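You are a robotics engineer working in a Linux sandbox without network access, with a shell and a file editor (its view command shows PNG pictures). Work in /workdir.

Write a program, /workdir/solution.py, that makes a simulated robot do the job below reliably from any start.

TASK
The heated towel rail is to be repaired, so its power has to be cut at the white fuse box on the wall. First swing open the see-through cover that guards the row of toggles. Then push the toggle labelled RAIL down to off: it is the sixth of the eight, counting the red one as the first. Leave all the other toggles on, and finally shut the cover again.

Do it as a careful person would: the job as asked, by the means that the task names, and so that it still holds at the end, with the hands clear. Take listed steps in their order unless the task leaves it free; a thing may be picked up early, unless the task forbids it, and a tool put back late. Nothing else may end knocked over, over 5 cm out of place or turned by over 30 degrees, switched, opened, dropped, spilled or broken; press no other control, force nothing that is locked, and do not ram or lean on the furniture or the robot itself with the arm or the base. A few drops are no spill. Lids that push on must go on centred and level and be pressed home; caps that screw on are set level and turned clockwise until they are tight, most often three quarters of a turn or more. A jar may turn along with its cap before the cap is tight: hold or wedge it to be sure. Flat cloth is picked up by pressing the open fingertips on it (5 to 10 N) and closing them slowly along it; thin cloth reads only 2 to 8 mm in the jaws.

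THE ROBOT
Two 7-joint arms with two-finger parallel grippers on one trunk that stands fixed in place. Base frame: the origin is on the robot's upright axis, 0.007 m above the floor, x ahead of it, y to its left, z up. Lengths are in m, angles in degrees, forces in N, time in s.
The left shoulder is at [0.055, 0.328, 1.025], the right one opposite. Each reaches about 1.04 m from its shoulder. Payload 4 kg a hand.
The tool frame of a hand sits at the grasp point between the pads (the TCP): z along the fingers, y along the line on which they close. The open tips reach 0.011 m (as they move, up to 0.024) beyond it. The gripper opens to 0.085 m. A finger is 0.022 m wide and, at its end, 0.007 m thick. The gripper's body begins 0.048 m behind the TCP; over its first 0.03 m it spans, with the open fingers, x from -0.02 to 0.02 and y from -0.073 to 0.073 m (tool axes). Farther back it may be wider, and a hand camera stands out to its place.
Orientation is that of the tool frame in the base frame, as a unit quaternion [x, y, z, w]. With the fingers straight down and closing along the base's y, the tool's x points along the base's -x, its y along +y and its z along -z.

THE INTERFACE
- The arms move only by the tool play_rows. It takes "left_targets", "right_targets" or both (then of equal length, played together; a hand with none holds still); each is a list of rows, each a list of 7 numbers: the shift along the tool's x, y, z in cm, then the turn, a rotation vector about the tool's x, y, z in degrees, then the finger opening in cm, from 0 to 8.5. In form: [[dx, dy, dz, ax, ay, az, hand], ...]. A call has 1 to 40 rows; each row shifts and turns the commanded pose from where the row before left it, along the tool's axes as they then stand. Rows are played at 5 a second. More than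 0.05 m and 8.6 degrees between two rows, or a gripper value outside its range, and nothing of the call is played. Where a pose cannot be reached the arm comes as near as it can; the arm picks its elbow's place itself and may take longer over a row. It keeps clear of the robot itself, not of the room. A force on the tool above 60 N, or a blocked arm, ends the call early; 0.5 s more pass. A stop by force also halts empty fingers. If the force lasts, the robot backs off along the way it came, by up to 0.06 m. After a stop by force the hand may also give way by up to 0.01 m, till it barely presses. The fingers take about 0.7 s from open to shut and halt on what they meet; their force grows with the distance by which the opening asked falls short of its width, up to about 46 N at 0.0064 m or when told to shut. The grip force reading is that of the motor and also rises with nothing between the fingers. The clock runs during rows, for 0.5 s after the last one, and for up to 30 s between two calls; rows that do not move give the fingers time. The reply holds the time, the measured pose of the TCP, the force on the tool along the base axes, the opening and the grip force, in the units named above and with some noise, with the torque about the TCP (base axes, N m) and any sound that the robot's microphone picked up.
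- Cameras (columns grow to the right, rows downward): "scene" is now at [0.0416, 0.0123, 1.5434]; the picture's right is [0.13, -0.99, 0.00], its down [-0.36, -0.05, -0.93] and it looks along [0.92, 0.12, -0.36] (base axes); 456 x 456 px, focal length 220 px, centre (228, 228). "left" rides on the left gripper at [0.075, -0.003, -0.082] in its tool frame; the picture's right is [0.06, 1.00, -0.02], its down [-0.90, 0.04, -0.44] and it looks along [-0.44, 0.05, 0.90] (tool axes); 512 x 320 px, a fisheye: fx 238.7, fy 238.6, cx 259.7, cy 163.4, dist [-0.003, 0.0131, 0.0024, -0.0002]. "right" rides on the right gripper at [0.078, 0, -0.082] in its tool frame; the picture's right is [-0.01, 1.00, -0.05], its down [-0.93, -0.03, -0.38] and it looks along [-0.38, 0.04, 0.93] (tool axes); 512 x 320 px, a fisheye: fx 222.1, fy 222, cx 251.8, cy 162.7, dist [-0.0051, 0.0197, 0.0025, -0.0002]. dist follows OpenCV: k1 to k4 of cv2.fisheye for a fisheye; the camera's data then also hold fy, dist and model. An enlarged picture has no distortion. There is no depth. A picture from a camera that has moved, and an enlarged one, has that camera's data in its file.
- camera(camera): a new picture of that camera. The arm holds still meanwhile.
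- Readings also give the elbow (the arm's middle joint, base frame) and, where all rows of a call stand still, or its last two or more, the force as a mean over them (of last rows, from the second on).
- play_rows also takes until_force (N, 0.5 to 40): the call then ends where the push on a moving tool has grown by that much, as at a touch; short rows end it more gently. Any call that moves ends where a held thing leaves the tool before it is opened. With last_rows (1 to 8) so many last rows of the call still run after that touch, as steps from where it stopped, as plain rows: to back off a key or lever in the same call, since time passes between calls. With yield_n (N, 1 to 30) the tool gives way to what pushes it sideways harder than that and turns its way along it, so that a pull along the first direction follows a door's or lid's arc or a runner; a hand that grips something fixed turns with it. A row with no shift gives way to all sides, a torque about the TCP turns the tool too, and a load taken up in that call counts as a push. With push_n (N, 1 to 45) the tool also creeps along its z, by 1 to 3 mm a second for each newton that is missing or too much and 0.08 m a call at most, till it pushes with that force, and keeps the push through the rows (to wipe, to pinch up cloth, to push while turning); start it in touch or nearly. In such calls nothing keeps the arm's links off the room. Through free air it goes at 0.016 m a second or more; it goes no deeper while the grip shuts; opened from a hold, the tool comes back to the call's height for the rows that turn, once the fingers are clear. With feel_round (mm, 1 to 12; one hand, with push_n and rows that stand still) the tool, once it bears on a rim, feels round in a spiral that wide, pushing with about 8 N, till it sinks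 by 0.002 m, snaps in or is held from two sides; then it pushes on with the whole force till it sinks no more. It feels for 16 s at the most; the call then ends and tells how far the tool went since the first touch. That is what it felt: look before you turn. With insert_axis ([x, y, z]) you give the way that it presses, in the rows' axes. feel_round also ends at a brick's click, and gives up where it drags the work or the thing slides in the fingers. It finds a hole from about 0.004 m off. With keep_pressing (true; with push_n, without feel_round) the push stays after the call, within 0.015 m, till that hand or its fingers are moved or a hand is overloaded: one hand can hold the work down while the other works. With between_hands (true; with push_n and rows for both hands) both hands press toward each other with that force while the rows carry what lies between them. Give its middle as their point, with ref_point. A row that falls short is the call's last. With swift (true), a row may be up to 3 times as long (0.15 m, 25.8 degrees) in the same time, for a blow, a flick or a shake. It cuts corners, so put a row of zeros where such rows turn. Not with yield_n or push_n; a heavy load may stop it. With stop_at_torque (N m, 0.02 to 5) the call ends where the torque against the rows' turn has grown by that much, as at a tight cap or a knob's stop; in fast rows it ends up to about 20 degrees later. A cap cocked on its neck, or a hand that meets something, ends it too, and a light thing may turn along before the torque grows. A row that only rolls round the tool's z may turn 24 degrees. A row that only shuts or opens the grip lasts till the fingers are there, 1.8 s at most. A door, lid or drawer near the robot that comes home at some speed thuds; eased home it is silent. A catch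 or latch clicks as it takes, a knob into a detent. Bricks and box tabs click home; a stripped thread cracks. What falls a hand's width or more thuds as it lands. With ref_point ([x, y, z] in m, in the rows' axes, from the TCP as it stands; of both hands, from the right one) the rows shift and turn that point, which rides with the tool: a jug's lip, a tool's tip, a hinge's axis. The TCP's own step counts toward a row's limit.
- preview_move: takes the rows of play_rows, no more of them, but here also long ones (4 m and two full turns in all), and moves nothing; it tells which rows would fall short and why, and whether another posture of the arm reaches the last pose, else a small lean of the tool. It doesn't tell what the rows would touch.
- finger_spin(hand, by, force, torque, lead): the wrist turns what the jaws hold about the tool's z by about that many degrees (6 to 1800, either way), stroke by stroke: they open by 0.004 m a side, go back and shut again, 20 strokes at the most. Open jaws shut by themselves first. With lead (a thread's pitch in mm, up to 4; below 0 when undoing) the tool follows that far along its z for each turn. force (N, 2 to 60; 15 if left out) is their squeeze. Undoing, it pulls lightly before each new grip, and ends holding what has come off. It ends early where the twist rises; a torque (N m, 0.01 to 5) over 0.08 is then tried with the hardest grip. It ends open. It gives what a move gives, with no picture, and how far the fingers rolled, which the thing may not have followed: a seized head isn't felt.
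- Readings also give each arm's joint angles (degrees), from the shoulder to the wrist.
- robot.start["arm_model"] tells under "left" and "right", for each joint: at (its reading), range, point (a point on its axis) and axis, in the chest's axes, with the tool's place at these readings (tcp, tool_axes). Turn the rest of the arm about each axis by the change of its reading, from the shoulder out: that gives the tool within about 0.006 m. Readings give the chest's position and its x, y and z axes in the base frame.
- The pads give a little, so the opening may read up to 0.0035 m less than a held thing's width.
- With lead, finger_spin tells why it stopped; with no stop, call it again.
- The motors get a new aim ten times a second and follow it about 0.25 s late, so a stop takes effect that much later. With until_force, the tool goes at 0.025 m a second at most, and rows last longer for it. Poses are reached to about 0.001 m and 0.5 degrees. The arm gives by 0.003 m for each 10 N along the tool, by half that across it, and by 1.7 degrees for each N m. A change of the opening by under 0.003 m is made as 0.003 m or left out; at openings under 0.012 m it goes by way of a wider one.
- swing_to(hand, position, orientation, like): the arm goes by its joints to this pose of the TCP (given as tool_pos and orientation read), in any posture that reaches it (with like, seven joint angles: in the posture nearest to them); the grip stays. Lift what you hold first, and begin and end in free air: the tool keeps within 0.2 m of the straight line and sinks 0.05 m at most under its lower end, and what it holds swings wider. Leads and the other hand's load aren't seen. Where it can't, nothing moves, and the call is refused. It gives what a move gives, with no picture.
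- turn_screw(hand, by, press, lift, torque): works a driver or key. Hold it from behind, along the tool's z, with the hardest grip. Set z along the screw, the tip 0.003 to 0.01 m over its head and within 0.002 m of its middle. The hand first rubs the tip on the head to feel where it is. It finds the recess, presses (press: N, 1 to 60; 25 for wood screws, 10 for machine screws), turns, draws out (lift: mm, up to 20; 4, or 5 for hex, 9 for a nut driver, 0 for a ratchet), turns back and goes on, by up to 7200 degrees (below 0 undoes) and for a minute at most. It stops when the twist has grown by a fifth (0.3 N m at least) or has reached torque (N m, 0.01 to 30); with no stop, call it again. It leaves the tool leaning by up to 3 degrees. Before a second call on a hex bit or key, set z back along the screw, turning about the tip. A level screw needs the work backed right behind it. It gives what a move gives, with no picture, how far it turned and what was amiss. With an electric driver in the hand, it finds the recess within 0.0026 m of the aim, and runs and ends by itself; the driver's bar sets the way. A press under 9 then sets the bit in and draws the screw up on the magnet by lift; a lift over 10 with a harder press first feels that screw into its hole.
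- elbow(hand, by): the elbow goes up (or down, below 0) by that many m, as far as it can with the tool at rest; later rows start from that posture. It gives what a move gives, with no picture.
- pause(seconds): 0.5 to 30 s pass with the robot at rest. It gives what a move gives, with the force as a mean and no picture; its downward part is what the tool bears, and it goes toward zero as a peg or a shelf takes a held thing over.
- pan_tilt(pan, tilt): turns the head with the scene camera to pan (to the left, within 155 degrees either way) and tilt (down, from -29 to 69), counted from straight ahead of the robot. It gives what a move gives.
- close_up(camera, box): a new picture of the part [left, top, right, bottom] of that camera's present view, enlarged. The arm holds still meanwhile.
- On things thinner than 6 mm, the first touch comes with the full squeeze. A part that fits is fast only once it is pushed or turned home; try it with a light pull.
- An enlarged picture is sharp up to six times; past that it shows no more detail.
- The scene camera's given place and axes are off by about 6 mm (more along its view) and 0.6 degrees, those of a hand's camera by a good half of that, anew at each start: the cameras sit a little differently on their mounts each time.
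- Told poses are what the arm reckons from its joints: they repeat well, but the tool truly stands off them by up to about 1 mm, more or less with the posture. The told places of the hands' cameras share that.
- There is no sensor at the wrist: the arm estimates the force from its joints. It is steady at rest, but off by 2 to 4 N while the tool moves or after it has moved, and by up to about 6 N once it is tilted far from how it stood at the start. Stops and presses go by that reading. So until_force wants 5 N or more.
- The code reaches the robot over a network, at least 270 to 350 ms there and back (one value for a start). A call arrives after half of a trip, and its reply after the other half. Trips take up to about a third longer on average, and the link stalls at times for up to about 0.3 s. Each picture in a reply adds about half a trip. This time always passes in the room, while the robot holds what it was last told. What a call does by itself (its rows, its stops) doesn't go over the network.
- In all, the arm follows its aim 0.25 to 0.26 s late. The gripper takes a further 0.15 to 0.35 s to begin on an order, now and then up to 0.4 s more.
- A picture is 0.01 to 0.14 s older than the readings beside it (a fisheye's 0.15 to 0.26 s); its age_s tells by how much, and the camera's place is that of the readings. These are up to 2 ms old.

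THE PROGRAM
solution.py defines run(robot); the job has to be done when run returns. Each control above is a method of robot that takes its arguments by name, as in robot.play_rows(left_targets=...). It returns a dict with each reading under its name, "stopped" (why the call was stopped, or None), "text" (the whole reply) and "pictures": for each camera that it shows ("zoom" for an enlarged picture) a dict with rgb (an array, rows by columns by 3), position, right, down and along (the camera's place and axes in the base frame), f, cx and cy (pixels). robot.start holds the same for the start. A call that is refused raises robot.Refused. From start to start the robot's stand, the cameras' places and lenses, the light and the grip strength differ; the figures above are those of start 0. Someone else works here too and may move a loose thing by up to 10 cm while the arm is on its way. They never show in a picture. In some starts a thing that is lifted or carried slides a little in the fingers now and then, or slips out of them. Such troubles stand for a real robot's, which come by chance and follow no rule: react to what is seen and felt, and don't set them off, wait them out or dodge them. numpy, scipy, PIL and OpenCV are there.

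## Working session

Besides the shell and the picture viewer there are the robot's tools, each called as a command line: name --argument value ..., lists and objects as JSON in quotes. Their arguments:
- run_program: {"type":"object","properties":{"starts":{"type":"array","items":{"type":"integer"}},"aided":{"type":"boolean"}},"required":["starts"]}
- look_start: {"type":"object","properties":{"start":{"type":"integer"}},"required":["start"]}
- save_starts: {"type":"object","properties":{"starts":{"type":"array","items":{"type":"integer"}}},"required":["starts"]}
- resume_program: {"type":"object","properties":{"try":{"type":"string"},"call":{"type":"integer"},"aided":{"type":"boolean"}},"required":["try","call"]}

Start 0 reads:
clock: 0.0
left_tool_pos: [0.3742, 0.3357, 1.1297]
left_orientation: [0.001, 1.0, 0.0, 0.002]
left_force: [0.0, 0.0, 0.0]
left_moment: [0.0, 0.0, 0.0]
left_grip_width: 0.0853
left_gripper_force: 0.1
left_joint angles: [-109.7, -21.9, -76.3, 89.8, -21.4, 95.1, -147.6]
left_elbow: [0.1051, 0.1732, 1.413]
right_tool_pos: [0.3736, -0.3353, 1.1289]
right_orientation: [-0.001, 1.0, 0.001, 0.0]
right_force: [0.0, 0.0, 0.0]
right_moment: [0.0, 0.0, 0.0]
right_grip_width: 0.0853
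right_gripper_force: 0.0
right_joint angles: [87.0, 13.7, 108.6, 93.0, -13.1, 91.4, -158.2]
right_elbow: [0.0791, -0.2249, 1.432]
chest position: [-0.0001, 0.0, 1.0249]
chest axes: [[1.0, 0.0, 0.0], [0.0, 1.0, 0.0], [0.0, 0.0, 1.0]]
head pan, tilt: [7.2, 21.2]
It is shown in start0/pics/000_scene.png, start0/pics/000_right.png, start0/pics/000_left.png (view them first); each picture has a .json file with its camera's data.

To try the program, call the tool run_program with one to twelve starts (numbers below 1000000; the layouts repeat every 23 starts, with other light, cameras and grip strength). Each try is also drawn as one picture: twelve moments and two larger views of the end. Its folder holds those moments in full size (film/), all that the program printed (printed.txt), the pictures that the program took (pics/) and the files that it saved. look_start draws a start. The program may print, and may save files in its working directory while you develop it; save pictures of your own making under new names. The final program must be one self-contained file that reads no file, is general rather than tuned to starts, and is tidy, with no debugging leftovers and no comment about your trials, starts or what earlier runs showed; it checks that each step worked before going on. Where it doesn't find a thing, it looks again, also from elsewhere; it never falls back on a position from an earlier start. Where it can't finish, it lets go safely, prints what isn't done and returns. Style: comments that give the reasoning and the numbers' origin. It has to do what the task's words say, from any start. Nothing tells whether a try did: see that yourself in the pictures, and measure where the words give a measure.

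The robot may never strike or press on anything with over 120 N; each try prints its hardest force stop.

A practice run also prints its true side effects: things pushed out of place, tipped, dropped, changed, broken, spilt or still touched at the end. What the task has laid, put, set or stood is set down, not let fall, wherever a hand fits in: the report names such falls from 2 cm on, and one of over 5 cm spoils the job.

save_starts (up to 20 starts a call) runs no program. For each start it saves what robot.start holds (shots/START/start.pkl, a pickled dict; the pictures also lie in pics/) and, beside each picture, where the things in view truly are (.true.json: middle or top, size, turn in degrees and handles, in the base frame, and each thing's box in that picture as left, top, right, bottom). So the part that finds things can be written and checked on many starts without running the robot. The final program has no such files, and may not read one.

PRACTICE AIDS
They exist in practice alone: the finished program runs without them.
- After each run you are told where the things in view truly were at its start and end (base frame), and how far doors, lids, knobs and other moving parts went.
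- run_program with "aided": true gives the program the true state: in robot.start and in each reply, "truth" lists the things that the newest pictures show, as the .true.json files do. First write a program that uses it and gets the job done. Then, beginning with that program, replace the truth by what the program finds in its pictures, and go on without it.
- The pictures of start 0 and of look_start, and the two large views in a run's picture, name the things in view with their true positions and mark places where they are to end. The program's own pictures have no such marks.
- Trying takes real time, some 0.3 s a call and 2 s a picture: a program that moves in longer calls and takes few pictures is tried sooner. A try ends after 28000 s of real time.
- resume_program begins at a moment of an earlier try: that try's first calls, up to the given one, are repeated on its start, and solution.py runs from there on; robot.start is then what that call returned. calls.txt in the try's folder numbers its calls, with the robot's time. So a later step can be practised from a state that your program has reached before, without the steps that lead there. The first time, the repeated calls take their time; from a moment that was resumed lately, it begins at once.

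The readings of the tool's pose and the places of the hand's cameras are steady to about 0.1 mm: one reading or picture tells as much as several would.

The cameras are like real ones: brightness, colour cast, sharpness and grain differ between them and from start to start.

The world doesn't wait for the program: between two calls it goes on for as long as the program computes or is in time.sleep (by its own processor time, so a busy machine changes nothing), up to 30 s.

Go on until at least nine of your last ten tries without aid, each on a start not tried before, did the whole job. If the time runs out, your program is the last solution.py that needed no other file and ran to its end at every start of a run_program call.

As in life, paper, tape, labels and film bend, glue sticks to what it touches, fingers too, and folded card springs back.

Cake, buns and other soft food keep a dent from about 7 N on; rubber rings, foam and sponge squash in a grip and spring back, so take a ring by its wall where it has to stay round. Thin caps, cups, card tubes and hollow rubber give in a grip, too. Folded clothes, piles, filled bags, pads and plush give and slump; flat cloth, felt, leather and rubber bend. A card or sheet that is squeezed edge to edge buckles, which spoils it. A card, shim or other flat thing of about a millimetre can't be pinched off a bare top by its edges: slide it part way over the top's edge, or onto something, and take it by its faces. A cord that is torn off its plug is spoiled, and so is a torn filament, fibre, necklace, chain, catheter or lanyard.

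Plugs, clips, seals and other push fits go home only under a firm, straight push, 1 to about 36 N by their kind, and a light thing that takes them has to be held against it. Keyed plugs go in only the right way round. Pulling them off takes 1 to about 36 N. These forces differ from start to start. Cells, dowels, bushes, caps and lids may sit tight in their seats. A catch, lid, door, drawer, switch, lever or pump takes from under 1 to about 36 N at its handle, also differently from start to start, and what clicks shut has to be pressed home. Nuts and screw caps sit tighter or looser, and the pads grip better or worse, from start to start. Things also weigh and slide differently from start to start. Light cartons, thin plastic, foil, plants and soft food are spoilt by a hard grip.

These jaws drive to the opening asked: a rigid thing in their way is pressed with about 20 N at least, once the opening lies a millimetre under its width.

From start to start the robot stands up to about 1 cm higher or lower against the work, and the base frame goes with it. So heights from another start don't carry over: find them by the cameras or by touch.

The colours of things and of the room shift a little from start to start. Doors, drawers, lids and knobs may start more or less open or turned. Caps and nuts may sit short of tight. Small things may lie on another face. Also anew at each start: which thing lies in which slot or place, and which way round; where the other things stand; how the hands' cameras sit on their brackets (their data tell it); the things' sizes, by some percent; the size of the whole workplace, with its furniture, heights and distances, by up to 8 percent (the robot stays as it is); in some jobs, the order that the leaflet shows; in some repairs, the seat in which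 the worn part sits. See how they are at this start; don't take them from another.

```bash
cd /workdir; ls -laR . | head -50; cat start0/pics/*.json
```

```text
.:
total 16
drwxr-xr-x  4 agent agent 4096 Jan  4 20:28 .
drwxr-xr-x 22 root  root  4096 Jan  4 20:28 ..
drwxr-xr-x  2 agent agent 4096 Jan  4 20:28 pics
drwxr-xr-x  3 agent agent 4096 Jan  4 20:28 start0

./pics:
total 8
drwxr-xr-x 2 agent agent 4096 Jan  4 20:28 .
drwxr-xr-x 4 agent agent 4096 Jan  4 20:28 ..

./start0:
total 12
drwxr-xr-x 3 agent agent 4096 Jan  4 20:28 .
drwxr-xr-x 4 agent agent 4096 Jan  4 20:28 ..
drwxr-xr-x 2 agent agent 4096 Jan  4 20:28 pics

./start0/pics:
total 732
drwxr-xr-x 2 agent agent   4096 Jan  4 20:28 .
drwxr-xr-x 3 agent agent   4096 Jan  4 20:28 ..
-rw-r--r-- 1 agent agent    272 Jan  1  1970 000_left.json
-rw-r--r-- 1 agent agent 205001 Jan  1  1970 000_left.png
-rw-r--r-- 1 agent agent    275 Jan  1  1970 000_right.json
-rw-r--r-- 1 agent agent 212672 Jan  1  1970 000_right.png
-rw-r--r-- 1 agent agent    198 Jan  1  1970 000_scene.json
-rw-r--r-- 1 agent agent 304463 Jan  1  1970 000_scene.png
{"position": [0.2997, 0.3328, 1.2117], "right": [-0.0568, 0.9981, 0.0241], "down": [0.8972, 0.0404, 0.4398], "along": [0.438, 0.0466, -0.8977], "f": 238.7, "cx": 259.7, "cy": 163.4, "fy": 238.6, "dist": [-0.003, 0.0131, 0.0024, -0.0002], "model": "fisheye", "age_s": 0.19}{"position": [0.2966, -0.3357, 1.2108], "right": [0.0059, 0.9986, 0.0536], "down": [0.9266, -0.0257, 0.3751], "along": [0.376, 0.0474, -0.9254], "f": 222.1, "cx": 251.8, "cy": 162.7, "fy": 222.0, "dist": [-0.0051, 0.0197, 0.0025, -0.0002], "model": "fisheye", "age_s": 0.184}{"position": [0.0416, 0.0123, 1.5434], "right": [0.1253, -0.9921, 0.0], "down": [-0.3595, -0.0454, -0.9321], "along": [0.9247, 0.1168, -0.3623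], "f": 220.5, "cx": 228.0, "cy": 228.0, "age_s": 0.021}
```

View /workdir/start0/pics/000_scene.png

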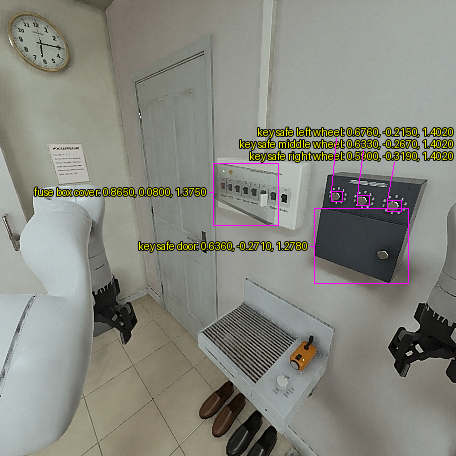

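View /workdir/start0/pics/000_right.png

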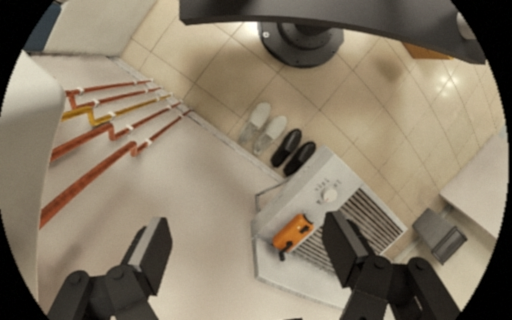

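View /workdir/start0/pics/000_left.png

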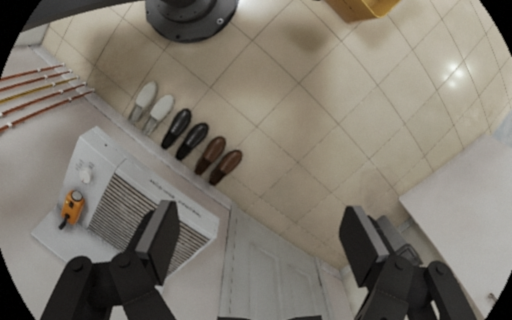

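save_starts --starts '[0,1,2,3,4,5,6,7,8,9,10,11,12,13,14,15,16,17,18,19]'

```text
shots/0: start.pkl, pics/000_scene.true.json, pics/000_right.true.json, pics/000_left.true.json
shots/1: start.pkl, pics/000_scene.true.json, pics/000_right.true.json, pics/000_left.true.json
shots/2: start.pkl, pics/000_scene.true.json, pics/000_right.true.json, pics/000_left.true.json
shots/3: start.pkl, pics/000_scene.true.json, pics/000_right.true.json, pics/000_left.true.json
shots/4: start.pkl, pics/000_scene.true.json, pics/000_right.true.json, pics/000_left.true.json
shots/5: start.pkl, pics/000_scene.true.json, pics/000_right.true.json, pics/000_left.true.json
shots/6: start.pkl, pics/000_scene.true.json, pics/000_right.true.json, pics/000_left.true.json
shots/7: start.pkl, pics/000_scene.true.json, pics/000_right.true.json, pics/000_left.true.json
shots/8: start.pkl, pics/000_scene.true.json, pics/000_right.true.json, pics/000_left.true.json
shots/9: start.pkl, pics/000_scene.true.json, pics/000_right.true.json, pics/000_left.true.json
shots/10: start.pkl, pics/000_scene.true.json, pics/000_right.true.json, pics/000_left.true.json
shots/11: start.pkl, pics/000_scene.true.json, pics/000_right.true.json, pics/000_left.true.json
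shots/12: start.pkl, pics/000_scene.true.json, pics/000_right.true.json, pics/000_left.true.json
shots/13: start.pkl, pics/000_scene.true.json, pics/000_right.true.json, pics/000_left.true.json
shots/14: start.pkl, pics/000_scene.true.json, pics/000_right.true.json, pics/000_left.true.json
shots/15: start.pkl, pics/000_scene.true.json, pics/000_right.true.json, pics/000_left.true.json
shots/16: start.pkl, pics/000_scene.true.json, pics/000_right.true.json, pics/000_left.true.json
shots/17: start.pkl, pics/000_scene.true.json, pics/000_right.true.json, pics/000_left.true.json
shots/18: start.pkl, pics/000_scene.true.json, pics/000_right.true.json, pics/000_left.true.json
shots/19: start.pkl, pics/000_scene.true.json, pics/000_right.true.json, pics/000_left.true.json
```

```bash
cd /workdir; ls . shots shots/0 shots/0/* pics | head -80; nproc; python3 -c "import cv2, scipy, numpy; print(cv2.__version__, scipy.__version__, numpy.__version__)"
```

```text
shots/0/start.pkl

.:
pics
shots
start0

pics:

shots:
0
1
10
11
12
13
14
15
16
17
18
19
2
3
4
5
6
7
8
9

shots/0:
pics
start.pkl

shots/0/pics:
000_left.json
000_left.png
000_left.true.json
000_right.json
000_right.png
000_right.true.json
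000_scene.json
000_scene.png
000_scene.true.json
2
4.12.0 1.16.1 2.3.5
```

save_starts --starts '[20,21,22]'

```text
shots/20: start.pkl, pics/000_scene.true.json, pics/000_right.true.json, pics/000_left.true.json
shots/21: start.pkl, pics/000_scene.true.json, pics/000_right.true.json, pics/000_left.true.json
shots/22: start.pkl, pics/000_scene.true.json, pics/000_right.true.json, pics/000_left.true.json
```

```bash
cd /workdir; cat shots/0/pics/000_scene.true.json; echo; cat shots/1/pics/000_scene.true.json; echo; python3 -c "
import pickle
d=pickle.load(open('shots/0/start.pkl','rb'))
for k,v in d.items():
    if k=='pictures':
        for c,p in v.items(): print(c,{a:(b if a!='rgb' else b.shape) for a,b in p.items()})
    else: print(k,repr(v))
"
python3 -c "
from PIL import Image
W=Image.new('RGB',(456*4,456*3))
for i in range(12):
    W.paste(Image.open(f'shots/{i}/pics/000_scene.png'),(456*(i%4),456*(i//4)))
W.save('m0.png')
"
```

```text
{"time_s": 0.0, "things": [{"name": "fuse box cover", "centre": [0.865, 0.08, 1.375], "handles": [[0.707, -0.013, 1.375]], "moves": "turns", "axis": [0.0, 0.0, -1.0], "pivot": [1.033, 0.205, 1.245], "now": 14.5, "shut_open": [0.0, 110.0], "box": [213, 163, 278, 225]}, {"name": "key safe door", "centre": [0.636, -0.271, 1.278], "handles": [[0.573, -0.317, 1.279]], "moves": "turns", "axis": [0.0, 0.0, -1.0], "pivot": [0.702, -0.186, 1.197], "now": 0.0, "shut_open": [0.0, 110.0], "box": [314, 208, 408, 283]}, {"name": "key safe right wheel", "centre": [0.59, -0.319, 1.402], "handles": [[0.589, -0.318, 1.402]], "moves": "turns", "axis": [0.77, -0.64, 0.0], "pivot": [0.597, -0.325, 1.402], "now": 0.0, "shut_open": [0.0, 324.0], "box": [387, 200, 401, 211]}, {"name": "key safe middle wheel", "centre": [0.633, -0.267, 1.402], "handles":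 [[0.632, -0.266, 1.402]], "moves": "turns", "axis": [0.77, -0.64, 0.0], "pivot": [0.64, -0.273, 1.402], "now": 0.0, "shut_open": [0.0, 324.0], "box": [357, 195, 369, 205]}, {"name": "key safe left wheel", "centre": [0.676, -0.215, 1.402], "handles": [[0.675, -0.214, 1.402]], "moves": "turns", "axis": [0.77, -0.64, 0.0], "pivot": [0.683, -0.221, 1.402], "now": 0.0, "shut_open": [0.0, 324.0], "box": [331, 191, 342, 201]}]}
{"time_s": 0.0, "things": [{"name": "fuse box cover", "centre": [0.915, -0.041, 1.368], "handles": [[0.773, -0.154, 1.368]], "moves": "turns", "axis": [0.0, 0.0, -1.0], "pivot": [1.063, 0.104, 1.24], "now": 0.0, "shut_open": [0.0, 110.0], "box": [246, 198, 319, 249]}, {"name": "key safe door", "centre": [0.617, -0.318, 1.272], "handles": [[0.55, -0.357, 1.273]], "moves": "turns", "axis": [0.0, 0.0, -1.0], "pivot": [0.692, -0.242, 1.192], "now": 0.0, "shut_open": [0.0, 110.0], "box": [333, 241, 428, 319]}, {"name": "key safe right wheel", "centre": [0.568, -0.361, 1.395], "handles": [[0.567, -0.36, 1.395]], "moves": "turns", "axis": [0.69, -0.72, 0.0], "pivot": [0.574, -0.367, 1.395], "now": 0.0, "shut_open": [0.0, 324.0], "box": [404, 238, 419, 249]}, {"name": "key safe middle wheel", "centre": [0.616, -0.314, 1.395], "handles": [[0.615, -0.313, 1.395]], "moves": "turns", "axis": [0.69, -0.72, 0.0], "pivot": [0.622, -0.321, 1.395], "now": 0.0, "shut_open": [0.0, 324.0], "box": [374, 232, 386, 241]}, {"name": "key safe left wheel", "centre": [0.664, -0.268, 1.395], "handles": [[0.663, -0.267, 1.395]], "moves": "turns", "axis": [0.69, -0.72, 0.0], "pivot": [0.67, -0.274, 1.395], "now": 0.0, "shut_open": [0.0, 324.0], "box": [349, 227, 360, 235]}]}
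stopped None
text 'clock: 0.0\nleft_tool_pos: [0.3742, 0.3357, 1.1297]\nleft_orientation: [0.001, 1.0, 0.0, 0.002]\nleft_force: [0.0, 0.0, 0.0]\nleft_moment: [0.0, 0.0, 0.0]\nleft_grip_width: 0.0853\nleft_gripper_force: 0.1\nleft_joint angles: [-109.7, -21.9, -76.3, 89.8, -21.4, 95.1, -147.6]\nleft_elbow: [0.1051, 0.1732, 1.413]\nright_tool_pos: [0.3736, -0.3353, 1.1289]\nright_orientation: [-0.001, 1.0, 0.001, 0.0]\nright_force: [0.0, 0.0, 0.0]\nright_moment: [0.0, 0.0, 0.0]\nright_grip_width: 0.0853\nright_gripper_force: 0.0\nright_joint angles: [87.0, 13.7, 108.6, 93.0, -13.1, 91.4, -158.2]\nright_elbow: [0.0791, -0.2249, 1.432]\nchest position: [-0.0001, 0.0, 1.0249]\nchest axes: [[1.0, 0.0, 0.0], [0.0, 1.0, 0.0], [0.0, 0.0, 1.0]]\nhead pan, tilt: [7.2, 21.2]'
clock 0.0
left_tool_pos [0.3742, 0.3357, 1.1297]
left_orientation [0.001, 1.0, 0.0, 0.002]
left_force [0.0, 0.0, 0.0]
left_moment [0.0, 0.0, 0.0]
left_grip_width 0.0853
left_gripper_force 0.1
left_joint angles [-109.7, -21.9, -76.3, 89.8, -21.4, 95.1, -147.6]
left_elbow [0.1051, 0.1732, 1.413]
right_tool_pos [0.3736, -0.3353, 1.1289]
right_orientation [-0.001, 1.0, 0.001, 0.0]
right_force [0.0, 0.0, 0.0]
right_moment [0.0, 0.0, 0.0]
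right_grip_width 0.0853
right_gripper_force 0.0
right_joint angles [87.0, 13.7, 108.6, 93.0, -13.1, 91.4, -158.2]
right_elbow [0.0791, -0.2249, 1.432]
chest position [-0.0001, 0.0, 1.0249]
chest axes [[1.0, 0.0, 0.0], [0.0, 1.0, 0.0], [0.0, 0.0, 1.0]]
head pan, tilt [7.2, 21.2]
scene {'position': array([0.0416, 0.0123, 1.5434]), 'right': array([ 0.1253, -0.9921,  0.    ]), 'down': array([-0.3595, -0.0454, -0.9321]), 'along': array([ 0.9247,  0.1168, -0.3623]), 'f': 220.5, 'cx': 228.0, 'cy': 228.0, 'age_s': 0.021, 'rgb': (456, 456, 3)}
right {'position': array([ 0.2966, -0.3357,  1.2108]), 'right': array([0.0059, 0.9986, 0.0536]), 'down': array([ 0.9266, -0.0257,  0.3751]), 'along': array([ 0.376 ,  0.0474, -0.9254]), 'f': 222.1, 'cx': 251.8, 'cy': 162.7, 'fy': 222.0, 'dist': array([-0.0051,  0.0197,  0.0025, -0.0002]), 'model': 'fisheye', 'age_s': 0.184, 'rgb': (320, 512, 3)}
left {'position': array([0.2997, 0.3328, 1.2117]), 'right': array([-0.0568,  0.9981,  0.0241]), 'down': array([0.8972, 0.0404, 0.4398]), 'along': array([ 0.438 ,  0.0466, -0.8977]), 'f': 238.7, 'cx': 259.7, 'cy': 163.4, 'fy': 238.6, 'dist': array([-0.003 ,  0.0131,  0.0024, -0.0002]), 'model': 'fisheye', 'age_s': 0.19, 'rgb': (320, 512, 3)}
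arm_model {'left': {'at': [-109.68, -21.91, -76.3, 89.81, -21.41, 95.08, -147.6], 'range': [[-175.0, 175.0], [-126.0, 126.0], [-175.0, 175.0], [2.0, 145.0], [-175.0, 175.0], [-117.0, 117.0], [-175.0, 175.0]], 'point': [[0.06, 0.33, -0.1284], [0.0549, 0.3282, 0.0], [0.0754, 0.2521, 0.1952], [0.1052, 0.1733, 0.388], [0.2839, 0.2794, 0.4048], [0.3731, 0.3357, 0.4145], [0.3737, 0.3357, 0.247]], 'axis': [[0.0, 0.0, -1.0], [-0.9416, -0.3367, 0.0], [0.1257, -0.3514, 0.9277], [-0.5265, 0.769, 0.3626], [0.8413, 0.5328, 0.0914], [-0.535, 0.8448, -0.0009], [0.0029, 0.0007, -1.0]], 'slides': [False, False, False, False, False, False, False], 'tcp': [0.3741, 0.3358, 0.105], 'tool_axes': [[-1.0, 0.0009, -0.0029], [0.0009, 1.0, 0.0007], [0.0029, 0.0007, -1.0]]}, 'right': {'at': [86.95, 13.74, 108.56, 92.98, -13.08, 91.45, -158.17], 'range': [[-175.0, 175.0], [-126.0, 126.0], [-175.0, 175.0], [2.0, 145.0], [-175.0, 175.0], [-117.0, 117.0], [-175.0, 175.0]], 'point': [[0.06, -0.33, -0.1284], [0.0654, -0.3303, 0.0], [0.0744, -0.2807, 0.2044], [0.0794, -0.2251, 0.4073], [0.2752, -0.2967, 0.4111], [0.3736, -0.3358, 0.4137], [0.3737, -0.3354, 0.2463]], 'axis': [[0.0, 0.0, 1.0], [-0.9986, 0.0531, 0.0], [-0.0126, -0.2371, -0.9714], [0.3668, 0.9027, -0.2251], [-0.9283, 0.371, -0.0251], [0.3711, 0.9286, 0.0011], [-0.0003, -0.0011, 1.0]], 'slides': [False, False, False, False, False, False, False], 'tcp': [0.3738, -0.3353, 0.1042], 'tool_axes': [[-1.0, -0.0009, -0.0003], [-0.0009, 1.0, 0.0011], [0.0003, 0.0011, -1.0]]}}
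```

View /workdir/m0.png

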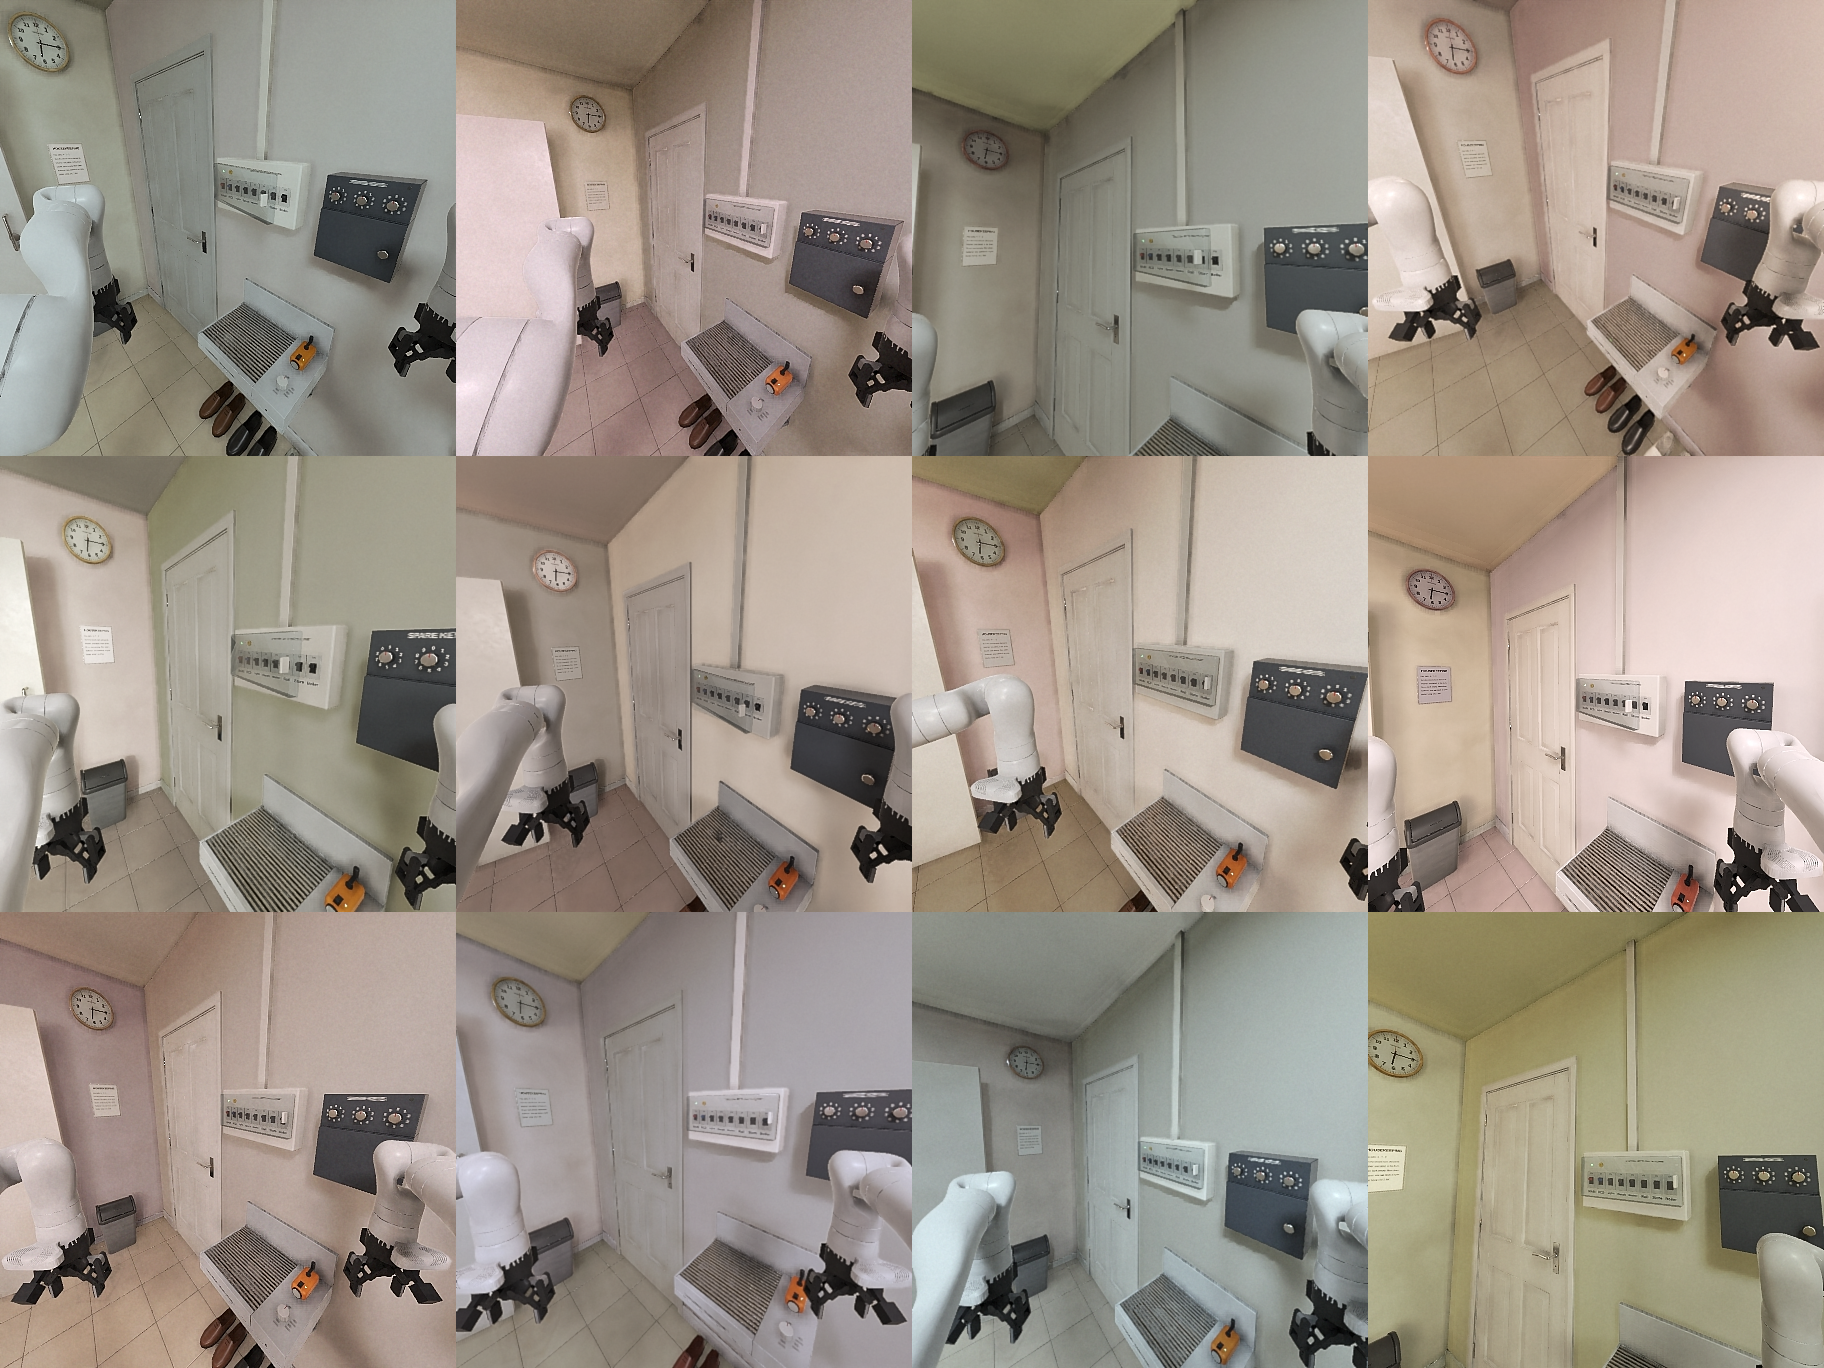

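```bash
cd /workdir; cat > tab.py <<'E'
import json,pickle,numpy as np
np.set_printoptions(precision=3,suppress=True,linewidth=200)
for i in range(23):
    t=json.load(open(f'shots/{i}/pics/000_scene.true.json'))['things']
    d=pickle.load(open(f'shots/{i}/start.pkl','rb'))
    c=[x for x in t if x['name']=='fuse box cover'][0]
    w=[x for x in t if 'wheel' in x['name']]
    h=np.array(c['handles'][0]);p=np.array(c['pivot']);m=np.array(c['centre'])
    ax=w[0]['axis'] if w else [0,0,0]
    s=d['pictures']['scene']
    print(i,'piv',p,'h',h,'R %.3f Rc %.3f dz %.3f'%(np.linalg.norm((h-p)[:2]),np.linalg.norm((m-p)[:2]),h[2]-p[2]),'now',c['now'],'wall %.1f'%np.degrees(np.arctan2(ax[1],ax[0])),'hang %.1f'%(np.degrees(np.arctan2(*(h-p)[1::-1]))+c['now']+90),'cang %.1f'%(np.degrees(np.arctan2(*(m-p)[1::-1]))+c['now']+90),'f',s['f'],s['position'],d['head pan, tilt'])
    print('     ',d['left_tool_pos'],d['right_tool_pos'],d['left_joint angles'],d['right_joint angles'],[x['name'] for x in t if 'key safe' not in x['name']], d['pictures']['left']['f'],d['pictures']['left']['rgb'].shape, s['rgb'].shape)
E
python3 tab.py
```

```text
0 piv [1.033 0.205 1.245] h [ 0.707 -0.013  1.375] R 0.392 Rc 0.209 dz 0.130 now 14.5 wall -39.7 hang -41.7 cang -38.8 f 220.5 [0.042 0.012 1.543] [7.2, 21.2]
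      [0.3742, 0.3357, 1.1297] [0.3736, -0.3353, 1.1289] [-109.7, -21.9, -76.3, 89.8, -21.4, 95.1, -147.6] [87.0, 13.7, 108.6, 93.0, -13.1, 91.4, -158.2] ['fuse box cover'] 238.7 (320, 512, 3) (456, 456, 3)
1 piv [1.063 0.104 1.24 ] h [ 0.773 -0.154  1.368] R 0.388 Rc 0.207 dz 0.128 now 0.0 wall -46.2 hang -48.3 cang -45.6 f 188.0 [0.041 0.018 1.555] [10.5, 14.6]
      [0.3738, 0.3348, 1.1293] [0.3734, -0.3349, 1.129] [-109.7, -21.9, -76.4, 89.8, -21.4, 95.1, -147.7] [87.2, 13.7, 108.5, 93.0, -12.9, 91.4, -158.0] ['fuse box cover'] 225.2 (320, 512, 3) (456, 456, 3)
2 piv [ 1.069 -0.009  1.397] h [ 0.679 -0.206  1.542] R 0.437 Rc 0.232 dz 0.145 now 14.4 wall 0.0 hang -48.8 cang -45.9 f 212.0 [ 0.038 -0.004  1.586] [-2.1, -4.0]
      [0.3738, 0.3359, 1.129] [0.3739, -0.3354, 1.1294] [109.1, -33.3, 66.6, 92.8, 30.8, 100.2, 139.5] [87.0, 13.8, 108.6, 92.9, -13.1, 91.5, -158.2] ['fuse box cover', 'shoe dryer timer', 'wind-up torch switch', 'wind-up torch', 'torch crank'] 233.1 (320, 512, 3) (456, 456, 3)
3 piv [ 1.039 -0.027  1.197] h [ 0.735 -0.252  1.322] R 0.378 Rc 0.202 dz 0.125 now 0.0 wall -51.1 hang -53.5 cang -50.6 f 214.6 [0.042 0.002 1.539] [1.1, 24.0]
      [0.3736, 0.3353, 1.1291] [0.3737, -0.3352, 1.1293] [109.3, -33.5, 66.5, 92.8, 30.8, 100.3, 139.3] [87.0, 13.8, 108.6, 93.0, -13.0, 91.5, -158.2] ['fuse box cover'] 211.3 (320, 512, 3) (456, 456, 3)
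4 piv [1.037 0.064 1.358] h [ 0.642 -0.097  1.499] R 0.427 Rc 0.226 dz 0.141 now 15.0 wall -50.3 hang -52.8 cang -49.9 f 221.1 [0.043 0.006 1.56 ] [3.4, 11.8]
      [0.3739, 0.3352, 1.1296] [0.3735, -0.335, 1.1283] [-109.4, -21.3, -76.8, 89.8, -21.0, 94.8, -148.3] [86.9, 13.9, 108.6, 93.1, -13.1, 91.4, -158.2] ['fuse box cover', 'wind-up torch switch', 'torch crank', 'shoe dryer timer', 'wind-up torch'] 217.3 (320, 512, 3) (456, 456, 3)
5 piv [0.994 0.098 1.209] h [ 0.666 -0.093  1.334] R 0.380 Rc 0.202 dz 0.125 now 11.8 wall -45.8 hang -48.0 cang -45.1 f 207.4 [0.042 0.011 1.557] [6.5, 13.2]
      [0.374, 0.3352, 1.1294] [0.3735, -0.3352, 1.1293] [-107.2, -16.7, -81.2, 89.8, -16.6, 92.6, -154.4] [87.0, 13.8, 108.6, 92.9, -13.1, 91.5, -158.2] ['fuse box cover'] 218.5 (320, 512, 3) (456, 456, 3)
6 piv [0.974 0.238 1.262] h [ 0.718 -0.06   1.392] R 0.393 Rc 0.209 dz 0.130 now 0.0 wall -38.5 hang -40.7 cang -37.8 f 213.8 [0.041 0.019 1.554] [11.0, 14.8]
      [0.3735, 0.3353, 1.1295] [0.374, -0.3351, 1.1297] [108.0, -32.1, 67.3, 92.8, 29.7, 99.3, 141.0] [86.9, 13.7, 108.5, 92.9, -13.1, 91.5, -158.4] ['fuse box cover'] 217.3 (320, 512, 3) (456, 456, 3)
7 piv [1.088 0.017 1.325] h [ 0.714 -0.17   1.464] R 0.418 Rc 0.223 dz 0.139 now 14.5 wall -46.6 hang -48.9 cang -46.2 f 200.5 [ 0.041 -0.007  1.575] [-4.3, 2.8]
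      [0.3739, 0.336, 1.1291] [0.3739, -0.3353, 1.1289] [109.0, -33.3, 66.6, 92.8, 30.8, 100.2, 139.5] [87.0, 13.8, 108.6, 93.0, -13.1, 91.4, -158.2] ['fuse box cover', 'shoe dryer timer', 'wind-up torch switch', 'wind-up torch', 'torch crank'] 226.6 (320, 512, 3) (456, 456, 3)
8 piv [1.078 0.042 1.334] h [ 0.746 -0.212  1.472] R 0.418 Rc 0.223 dz 0.138 now 0.0 wall -50.3 hang -52.6 cang -49.7 f 184.6 [ 0.043 -0.     1.556] [-0.2, 14.0]
      [0.3735, 0.3356, 1.1296] [0.3738, -0.3353, 1.1295] [-65.1, 33.3, -108.6, 89.9, 31.9, 100.2, 139.4] [87.0, 13.8, 108.6, 92.9, -13.1, 91.5, -158.2] ['fuse box cover', 'wind-up torch switch', 'shoe dryer timer', 'torch crank', 'wind-up torch'] 215.6 (320, 512, 3) (456, 456, 3)
9 piv [ 1.061 -0.028  1.362] h [ 0.759 -0.332  1.505] R 0.429 Rc 0.229 dz 0.143 now 0.0 wall 0.0 hang -44.8 cang -42.0 f 192.8 [ 0.043 -0.001  1.562] [-0.6, 10.4]
      [0.3739, 0.3354, 1.1293] [0.374, -0.3354, 1.1293] [109.1, -33.3, 66.5, 92.8, 30.7, 100.2, 139.5] [87.0, 13.8, 108.6, 92.9, -13.1, 91.5, -158.2] ['fuse box cover', 'shoe dryer timer', 'wind-up torch switch', 'wind-up torch', 'torch crank'] 236.4 (320, 512, 3) (456, 456, 3)
10 piv [1.074 0.096 1.261] h [ 0.773 -0.159  1.392] R 0.394 Rc 0.210 dz 0.131 now 0.0 wall -47.4 hang -49.7 cang -46.7 f 189.0 [0.042 0.007 1.571] [4.1, 5.4]
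      [0.374, 0.3349, 1.1291] [0.3742, -0.3358, 1.1294] [-108.6, -19.6, -78.6, 89.9, -19.3, 93.9, -150.9] [87.0, 14.1, 108.8, 92.9, -13.0, 91.3, -158.3] ['fuse box cover'] 219.8 (320, 512, 3) (456, 456, 3)
11 piv [ 1.077 -0.024  1.379] h [ 0.796 -0.351  1.522] R 0.431 Rc 0.229 dz 0.143 now 0.0 wall 0.0 hang -40.7 cang -37.9 f 222.2 [ 0.036 -0.007  1.589] [-4.2, -5.8]
      [0.3734, 0.335, 1.1291] [0.3726, -0.3354, 1.1294] [109.0, -33.3, 66.5, 92.9, 30.7, 100.1, 139.4] [116.8, -41.9, 60.0, 92.8, 37.3, 107.4, 128.2] ['fuse box cover', 'shoe dryer timer', 'wind-up torch switch'] 220.5 (320, 512, 3) (456, 456, 3)
12 piv [1.038 0.17  1.367] h [ 0.724 -0.125  1.509] R 0.431 Rc 0.229 dz 0.142 now 0.0 wall -44.6 hang -46.8 cang -43.9 f 204.8 [0.041 0.019 1.566] [11.3, 8.2]
      [0.3742, 0.3351, 1.1296] [0.374, -0.3354, 1.1291] [-109.6, -21.8, -76.5, 89.8, -21.4, 95.1, -147.8] [87.0, 13.8, 108.6, 92.9, -13.1, 91.4, -158.2] ['fuse box cover', 'wind-up torch switch', 'torch crank', 'shoe dryer timer', 'wind-up torch'] 216.9 (320, 512, 3) (456, 456, 3)
13 piv [ 1.045 -0.001  1.231] h [ 0.688 -0.144  1.358] R 0.385 Rc 0.205 dz 0.127 now 15.3 wall -50.3 hang -52.9 cang -50.1 f 194.6 [ 0.043 -0.002  1.554] [-1.4, 15.1]
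      [0.3732, 0.3346, 1.129] [0.3738, -0.3353, 1.1293] [-109.6, -21.9, -76.4, 89.9, -21.4, 95.2, -147.7] [86.9, 13.8, 108.6, 92.9, -13.1, 91.5, -158.2] ['fuse box cover', 'shoe dryer timer'] 216.1 (320, 512, 3) (456, 456, 3)
14 piv [1.111 0.004 1.343] h [ 0.799 -0.277  1.482] R 0.420 Rc 0.223 dz 0.139 now 0.0 wall 0.0 hang -48.0 cang -45.2 f 214.0 [ 0.043 -0.004  1.552] [-2.5, 16.2]
      [0.3736, 0.3356, 1.1292] [0.3733, -0.3348, 1.1293] [109.1, -33.3, 66.5, 92.8, 30.8, 100.2, 139.5] [87.1, 13.6, 108.6, 92.9, -13.1, 91.6, -157.9] ['fuse box cover', 'shoe dryer timer'] 226.4 (320, 512, 3) (456, 456, 3)
15 piv [0.971 0.214 1.243] h [0.641 0.012 1.371] R 0.387 Rc 0.206 dz 0.128 now 17.4 wall -38.9 hang -41.1 cang -38.3 f 182.1 [0.041 0.018 1.544] [10.5, 20.7]
      [0.3738, 0.3354, 1.1294] [0.3738, -0.3353, 1.1293] [-109.4, -21.4, -76.9, 89.8, -20.9, 94.9, -148.4] [87.0, 13.8, 108.6, 92.9, -13.1, 91.5, -158.2] ['fuse box cover'] 223.3 (320, 512, 3) (456, 456, 3)
16 piv [0.577 0.941 1.397] h [0.6   0.507 1.542] R 0.435 Rc 0.231 dz 0.145 now 0.0 wall 0.0 hang 3.0 cang 6.0 f 183.9 [0.004 0.077 1.572] [51.8, 4.8]
      [0.3743, 0.335, 1.1291] [0.3732, -0.3357, 1.1293] [109.1, -33.3, 66.5, 92.9, 30.8, 100.0, 139.5] [116.9, -41.9, 60.0, 92.8, 37.4, 107.4, 128.3] ['fuse box cover', 'shoe dryer timer', 'wind-up torch switch', 'wind-up torch', 'torch crank'] 229.9 (320, 512, 3) (456, 456, 3)
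17 piv [0.654 0.901 1.376] h [0.646 0.468 1.52 ] R 0.433 Rc 0.230 dz 0.144 now 0.0 wall 0.0 hang -1.1 cang 1.7 f 209.6 [0.007 0.075 1.572] [50.0, 4.8]
      [0.3738, 0.3353, 1.1293] [0.3739, -0.3351, 1.1296] [109.1, -33.3, 66.5, 92.8, 30.8, 100.2, 139.5] [117.0, -41.9, 60.0, 92.7, 37.6, 107.4, 128.1] ['fuse box cover', 'shoe dryer timer', 'wind-up torch switch', 'wind-up torch', 'torch crank'] 209.9 (320, 512, 3) (456, 456, 3)
18 piv [ 0.938 -0.055  1.226] h [ 0.599 -0.234  1.353] R 0.383 Rc 0.204 dz 0.127 now 16.4 wall 0.0 hang -45.8 cang -42.9 f 227.4 [ 0.043 -0.01   1.553] [-5.7, 15.7]
      [0.3743, 0.3356, 1.1296] [0.3737, -0.3351, 1.1292] [109.0, -33.2, 66.6, 92.7, 30.8, 100.2, 139.5] [87.0, 13.8, 108.6, 93.0, -13.1, 91.5, -158.2] ['fuse box cover', 'shoe dryer timer', 'torch crank', 'wind-up torch'] 222.4 (320, 512, 3) (456, 456, 3)
19 piv [1.112 0.01  1.343] h [ 0.782 -0.247  1.482] R 0.418 Rc 0.223 dz 0.139 now 0.0 wall -49.5 hang -52.1 cang -49.0 f 182.6 [ 0.043 -0.009  1.55 ] [-5.1, 17.7]
      [0.3738, 0.3353, 1.1294] [0.3735, -0.3357, 1.1293] [109.1, -33.3, 66.5, 92.8, 30.8, 100.2, 139.5] [87.0, 13.8, 108.7, 93.0, -13.0, 91.5, -158.2] ['fuse box cover', 'wind-up torch switch', 'shoe dryer timer', 'torch crank', 'wind-up torch'] 218.0 (320, 512, 3) (456, 456, 3)
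20 piv [1.021 0.21  1.335] h [ 0.661 -0.007  1.475] R 0.420 Rc 0.224 dz 0.140 now 15.1 wall -41.3 hang -43.8 cang -41.0 f 171.7 [0.042 0.01  1.564] [5.7, 9.2]
      [0.3735, 0.3348, 1.1292] [0.3741, -0.3352, 1.1291] [-64.8, 33.6, -108.9, 89.9, 32.2, 100.4, 139.0] [86.9, 13.7, 108.6, 92.9, -13.1, 91.4, -158.2] ['fuse box cover', 'wind-up torch switch', 'torch crank', 'shoe dryer timer', 'wind-up torch'] 216.1 (320, 512, 3) (456, 456, 3)
21 piv [1.114 0.    1.357] h [ 0.739 -0.194  1.497] R 0.422 Rc 0.225 dz 0.140 now 10.0 wall -50.3 hang -52.6 cang -49.8 f 191.2 [0.043 0.005 1.552] [2.7, 16.3]
      [0.374, 0.3357, 1.1293] [0.3737, -0.3351, 1.1293] [109.1, -33.3, 66.6, 92.8, 30.8, 100.2, 139.5] [87.0, 13.8, 108.6, 92.9, -13.1, 91.5, -158.2] ['fuse box cover', 'shoe dryer timer', 'wind-up torch switch', 'wind-up torch', 'torch crank'] 228.0 (320, 512, 3) (456, 456, 3)
22 piv [1.017 0.216 1.358] h [0.646 0.007 1.499] R 0.426 Rc 0.226 dz 0.141 now 16.8 wall -41.3 hang -43.8 cang -40.8 f 228.7 [0.04  0.022 1.563] [12.7, 9.8]
      [0.3737, 0.3353, 1.1296] [0.3732, -0.3352, 1.1288] [-108.4, -19.5, -78.6, 89.8, -19.1, 93.9, -150.8] [86.9, 13.8, 108.6, 93.0, -13.1, 91.5, -158.2] ['fuse box cover', 'wind-up torch switch', 'torch crank', 'shoe dryer timer', 'wind-up torch'] 218.0 (320, 512, 3) (456, 456, 3)
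```

```bash
cd /workdir; python3 -c "
from PIL import Image
W=Image.new('RGB',(456*4,456*3))
for i in range(11):
    W.paste(Image.open(f'shots/{i+12}/pics/000_scene.png'),(456*(i%4),456*(i//4)))
W.save('m0.png')
"
cat > solution.py <<'E'
import numpy as np, pickle
def proj(p,X):
    d=np.array(X)-p['position']
    return np.array([p['cx']+p['f']*(d@p['right'])/(d@p['along']),p['cy']+p['f']*(d@p['down'])/(d@p['along'])])
def run(robot):
    s=robot.start
    print(s['truth'])
    T=s['truth']
    if isinstance(T,dict): T=T.get('things',T.get('scene'))
    c=[x for x in T if x['name']=='fuse box cover'][0]
    p=s['pictures']['scene']
    u=proj(p,c['centre'])+[8,0]
    r=robot.close_up(camera='scene',box=[int(u[0]-60),int(u[1]-60),int(u[0]+60),int(u[1]+60)])
    print(r['text']); print({k:(v if k!='rgb' else v.shape) for k,v in r['pictures']['zoom'].items()})
    u=proj(p,c['handles'][0])
    r=robot.close_up(camera='scene',box=[int(u[0]-30),int(u[1]-30),int(u[0]+30),int(u[1]+30)])
    print(r['text']); print({k:(v if k!='rgb' else v.shape) for k,v in r['pictures']['zoom'].items()})
    r=robot.close_up(camera='scene',box=[int(u[0]-70),int(u[1]-30),int(u[0]+50),int(u[1]+30)])
    print(r['text']); print({k:(v if k!='rgb' else v.shape) for k,v in r['pictures']['zoom'].items()})
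E
```

```text
(no output)
```

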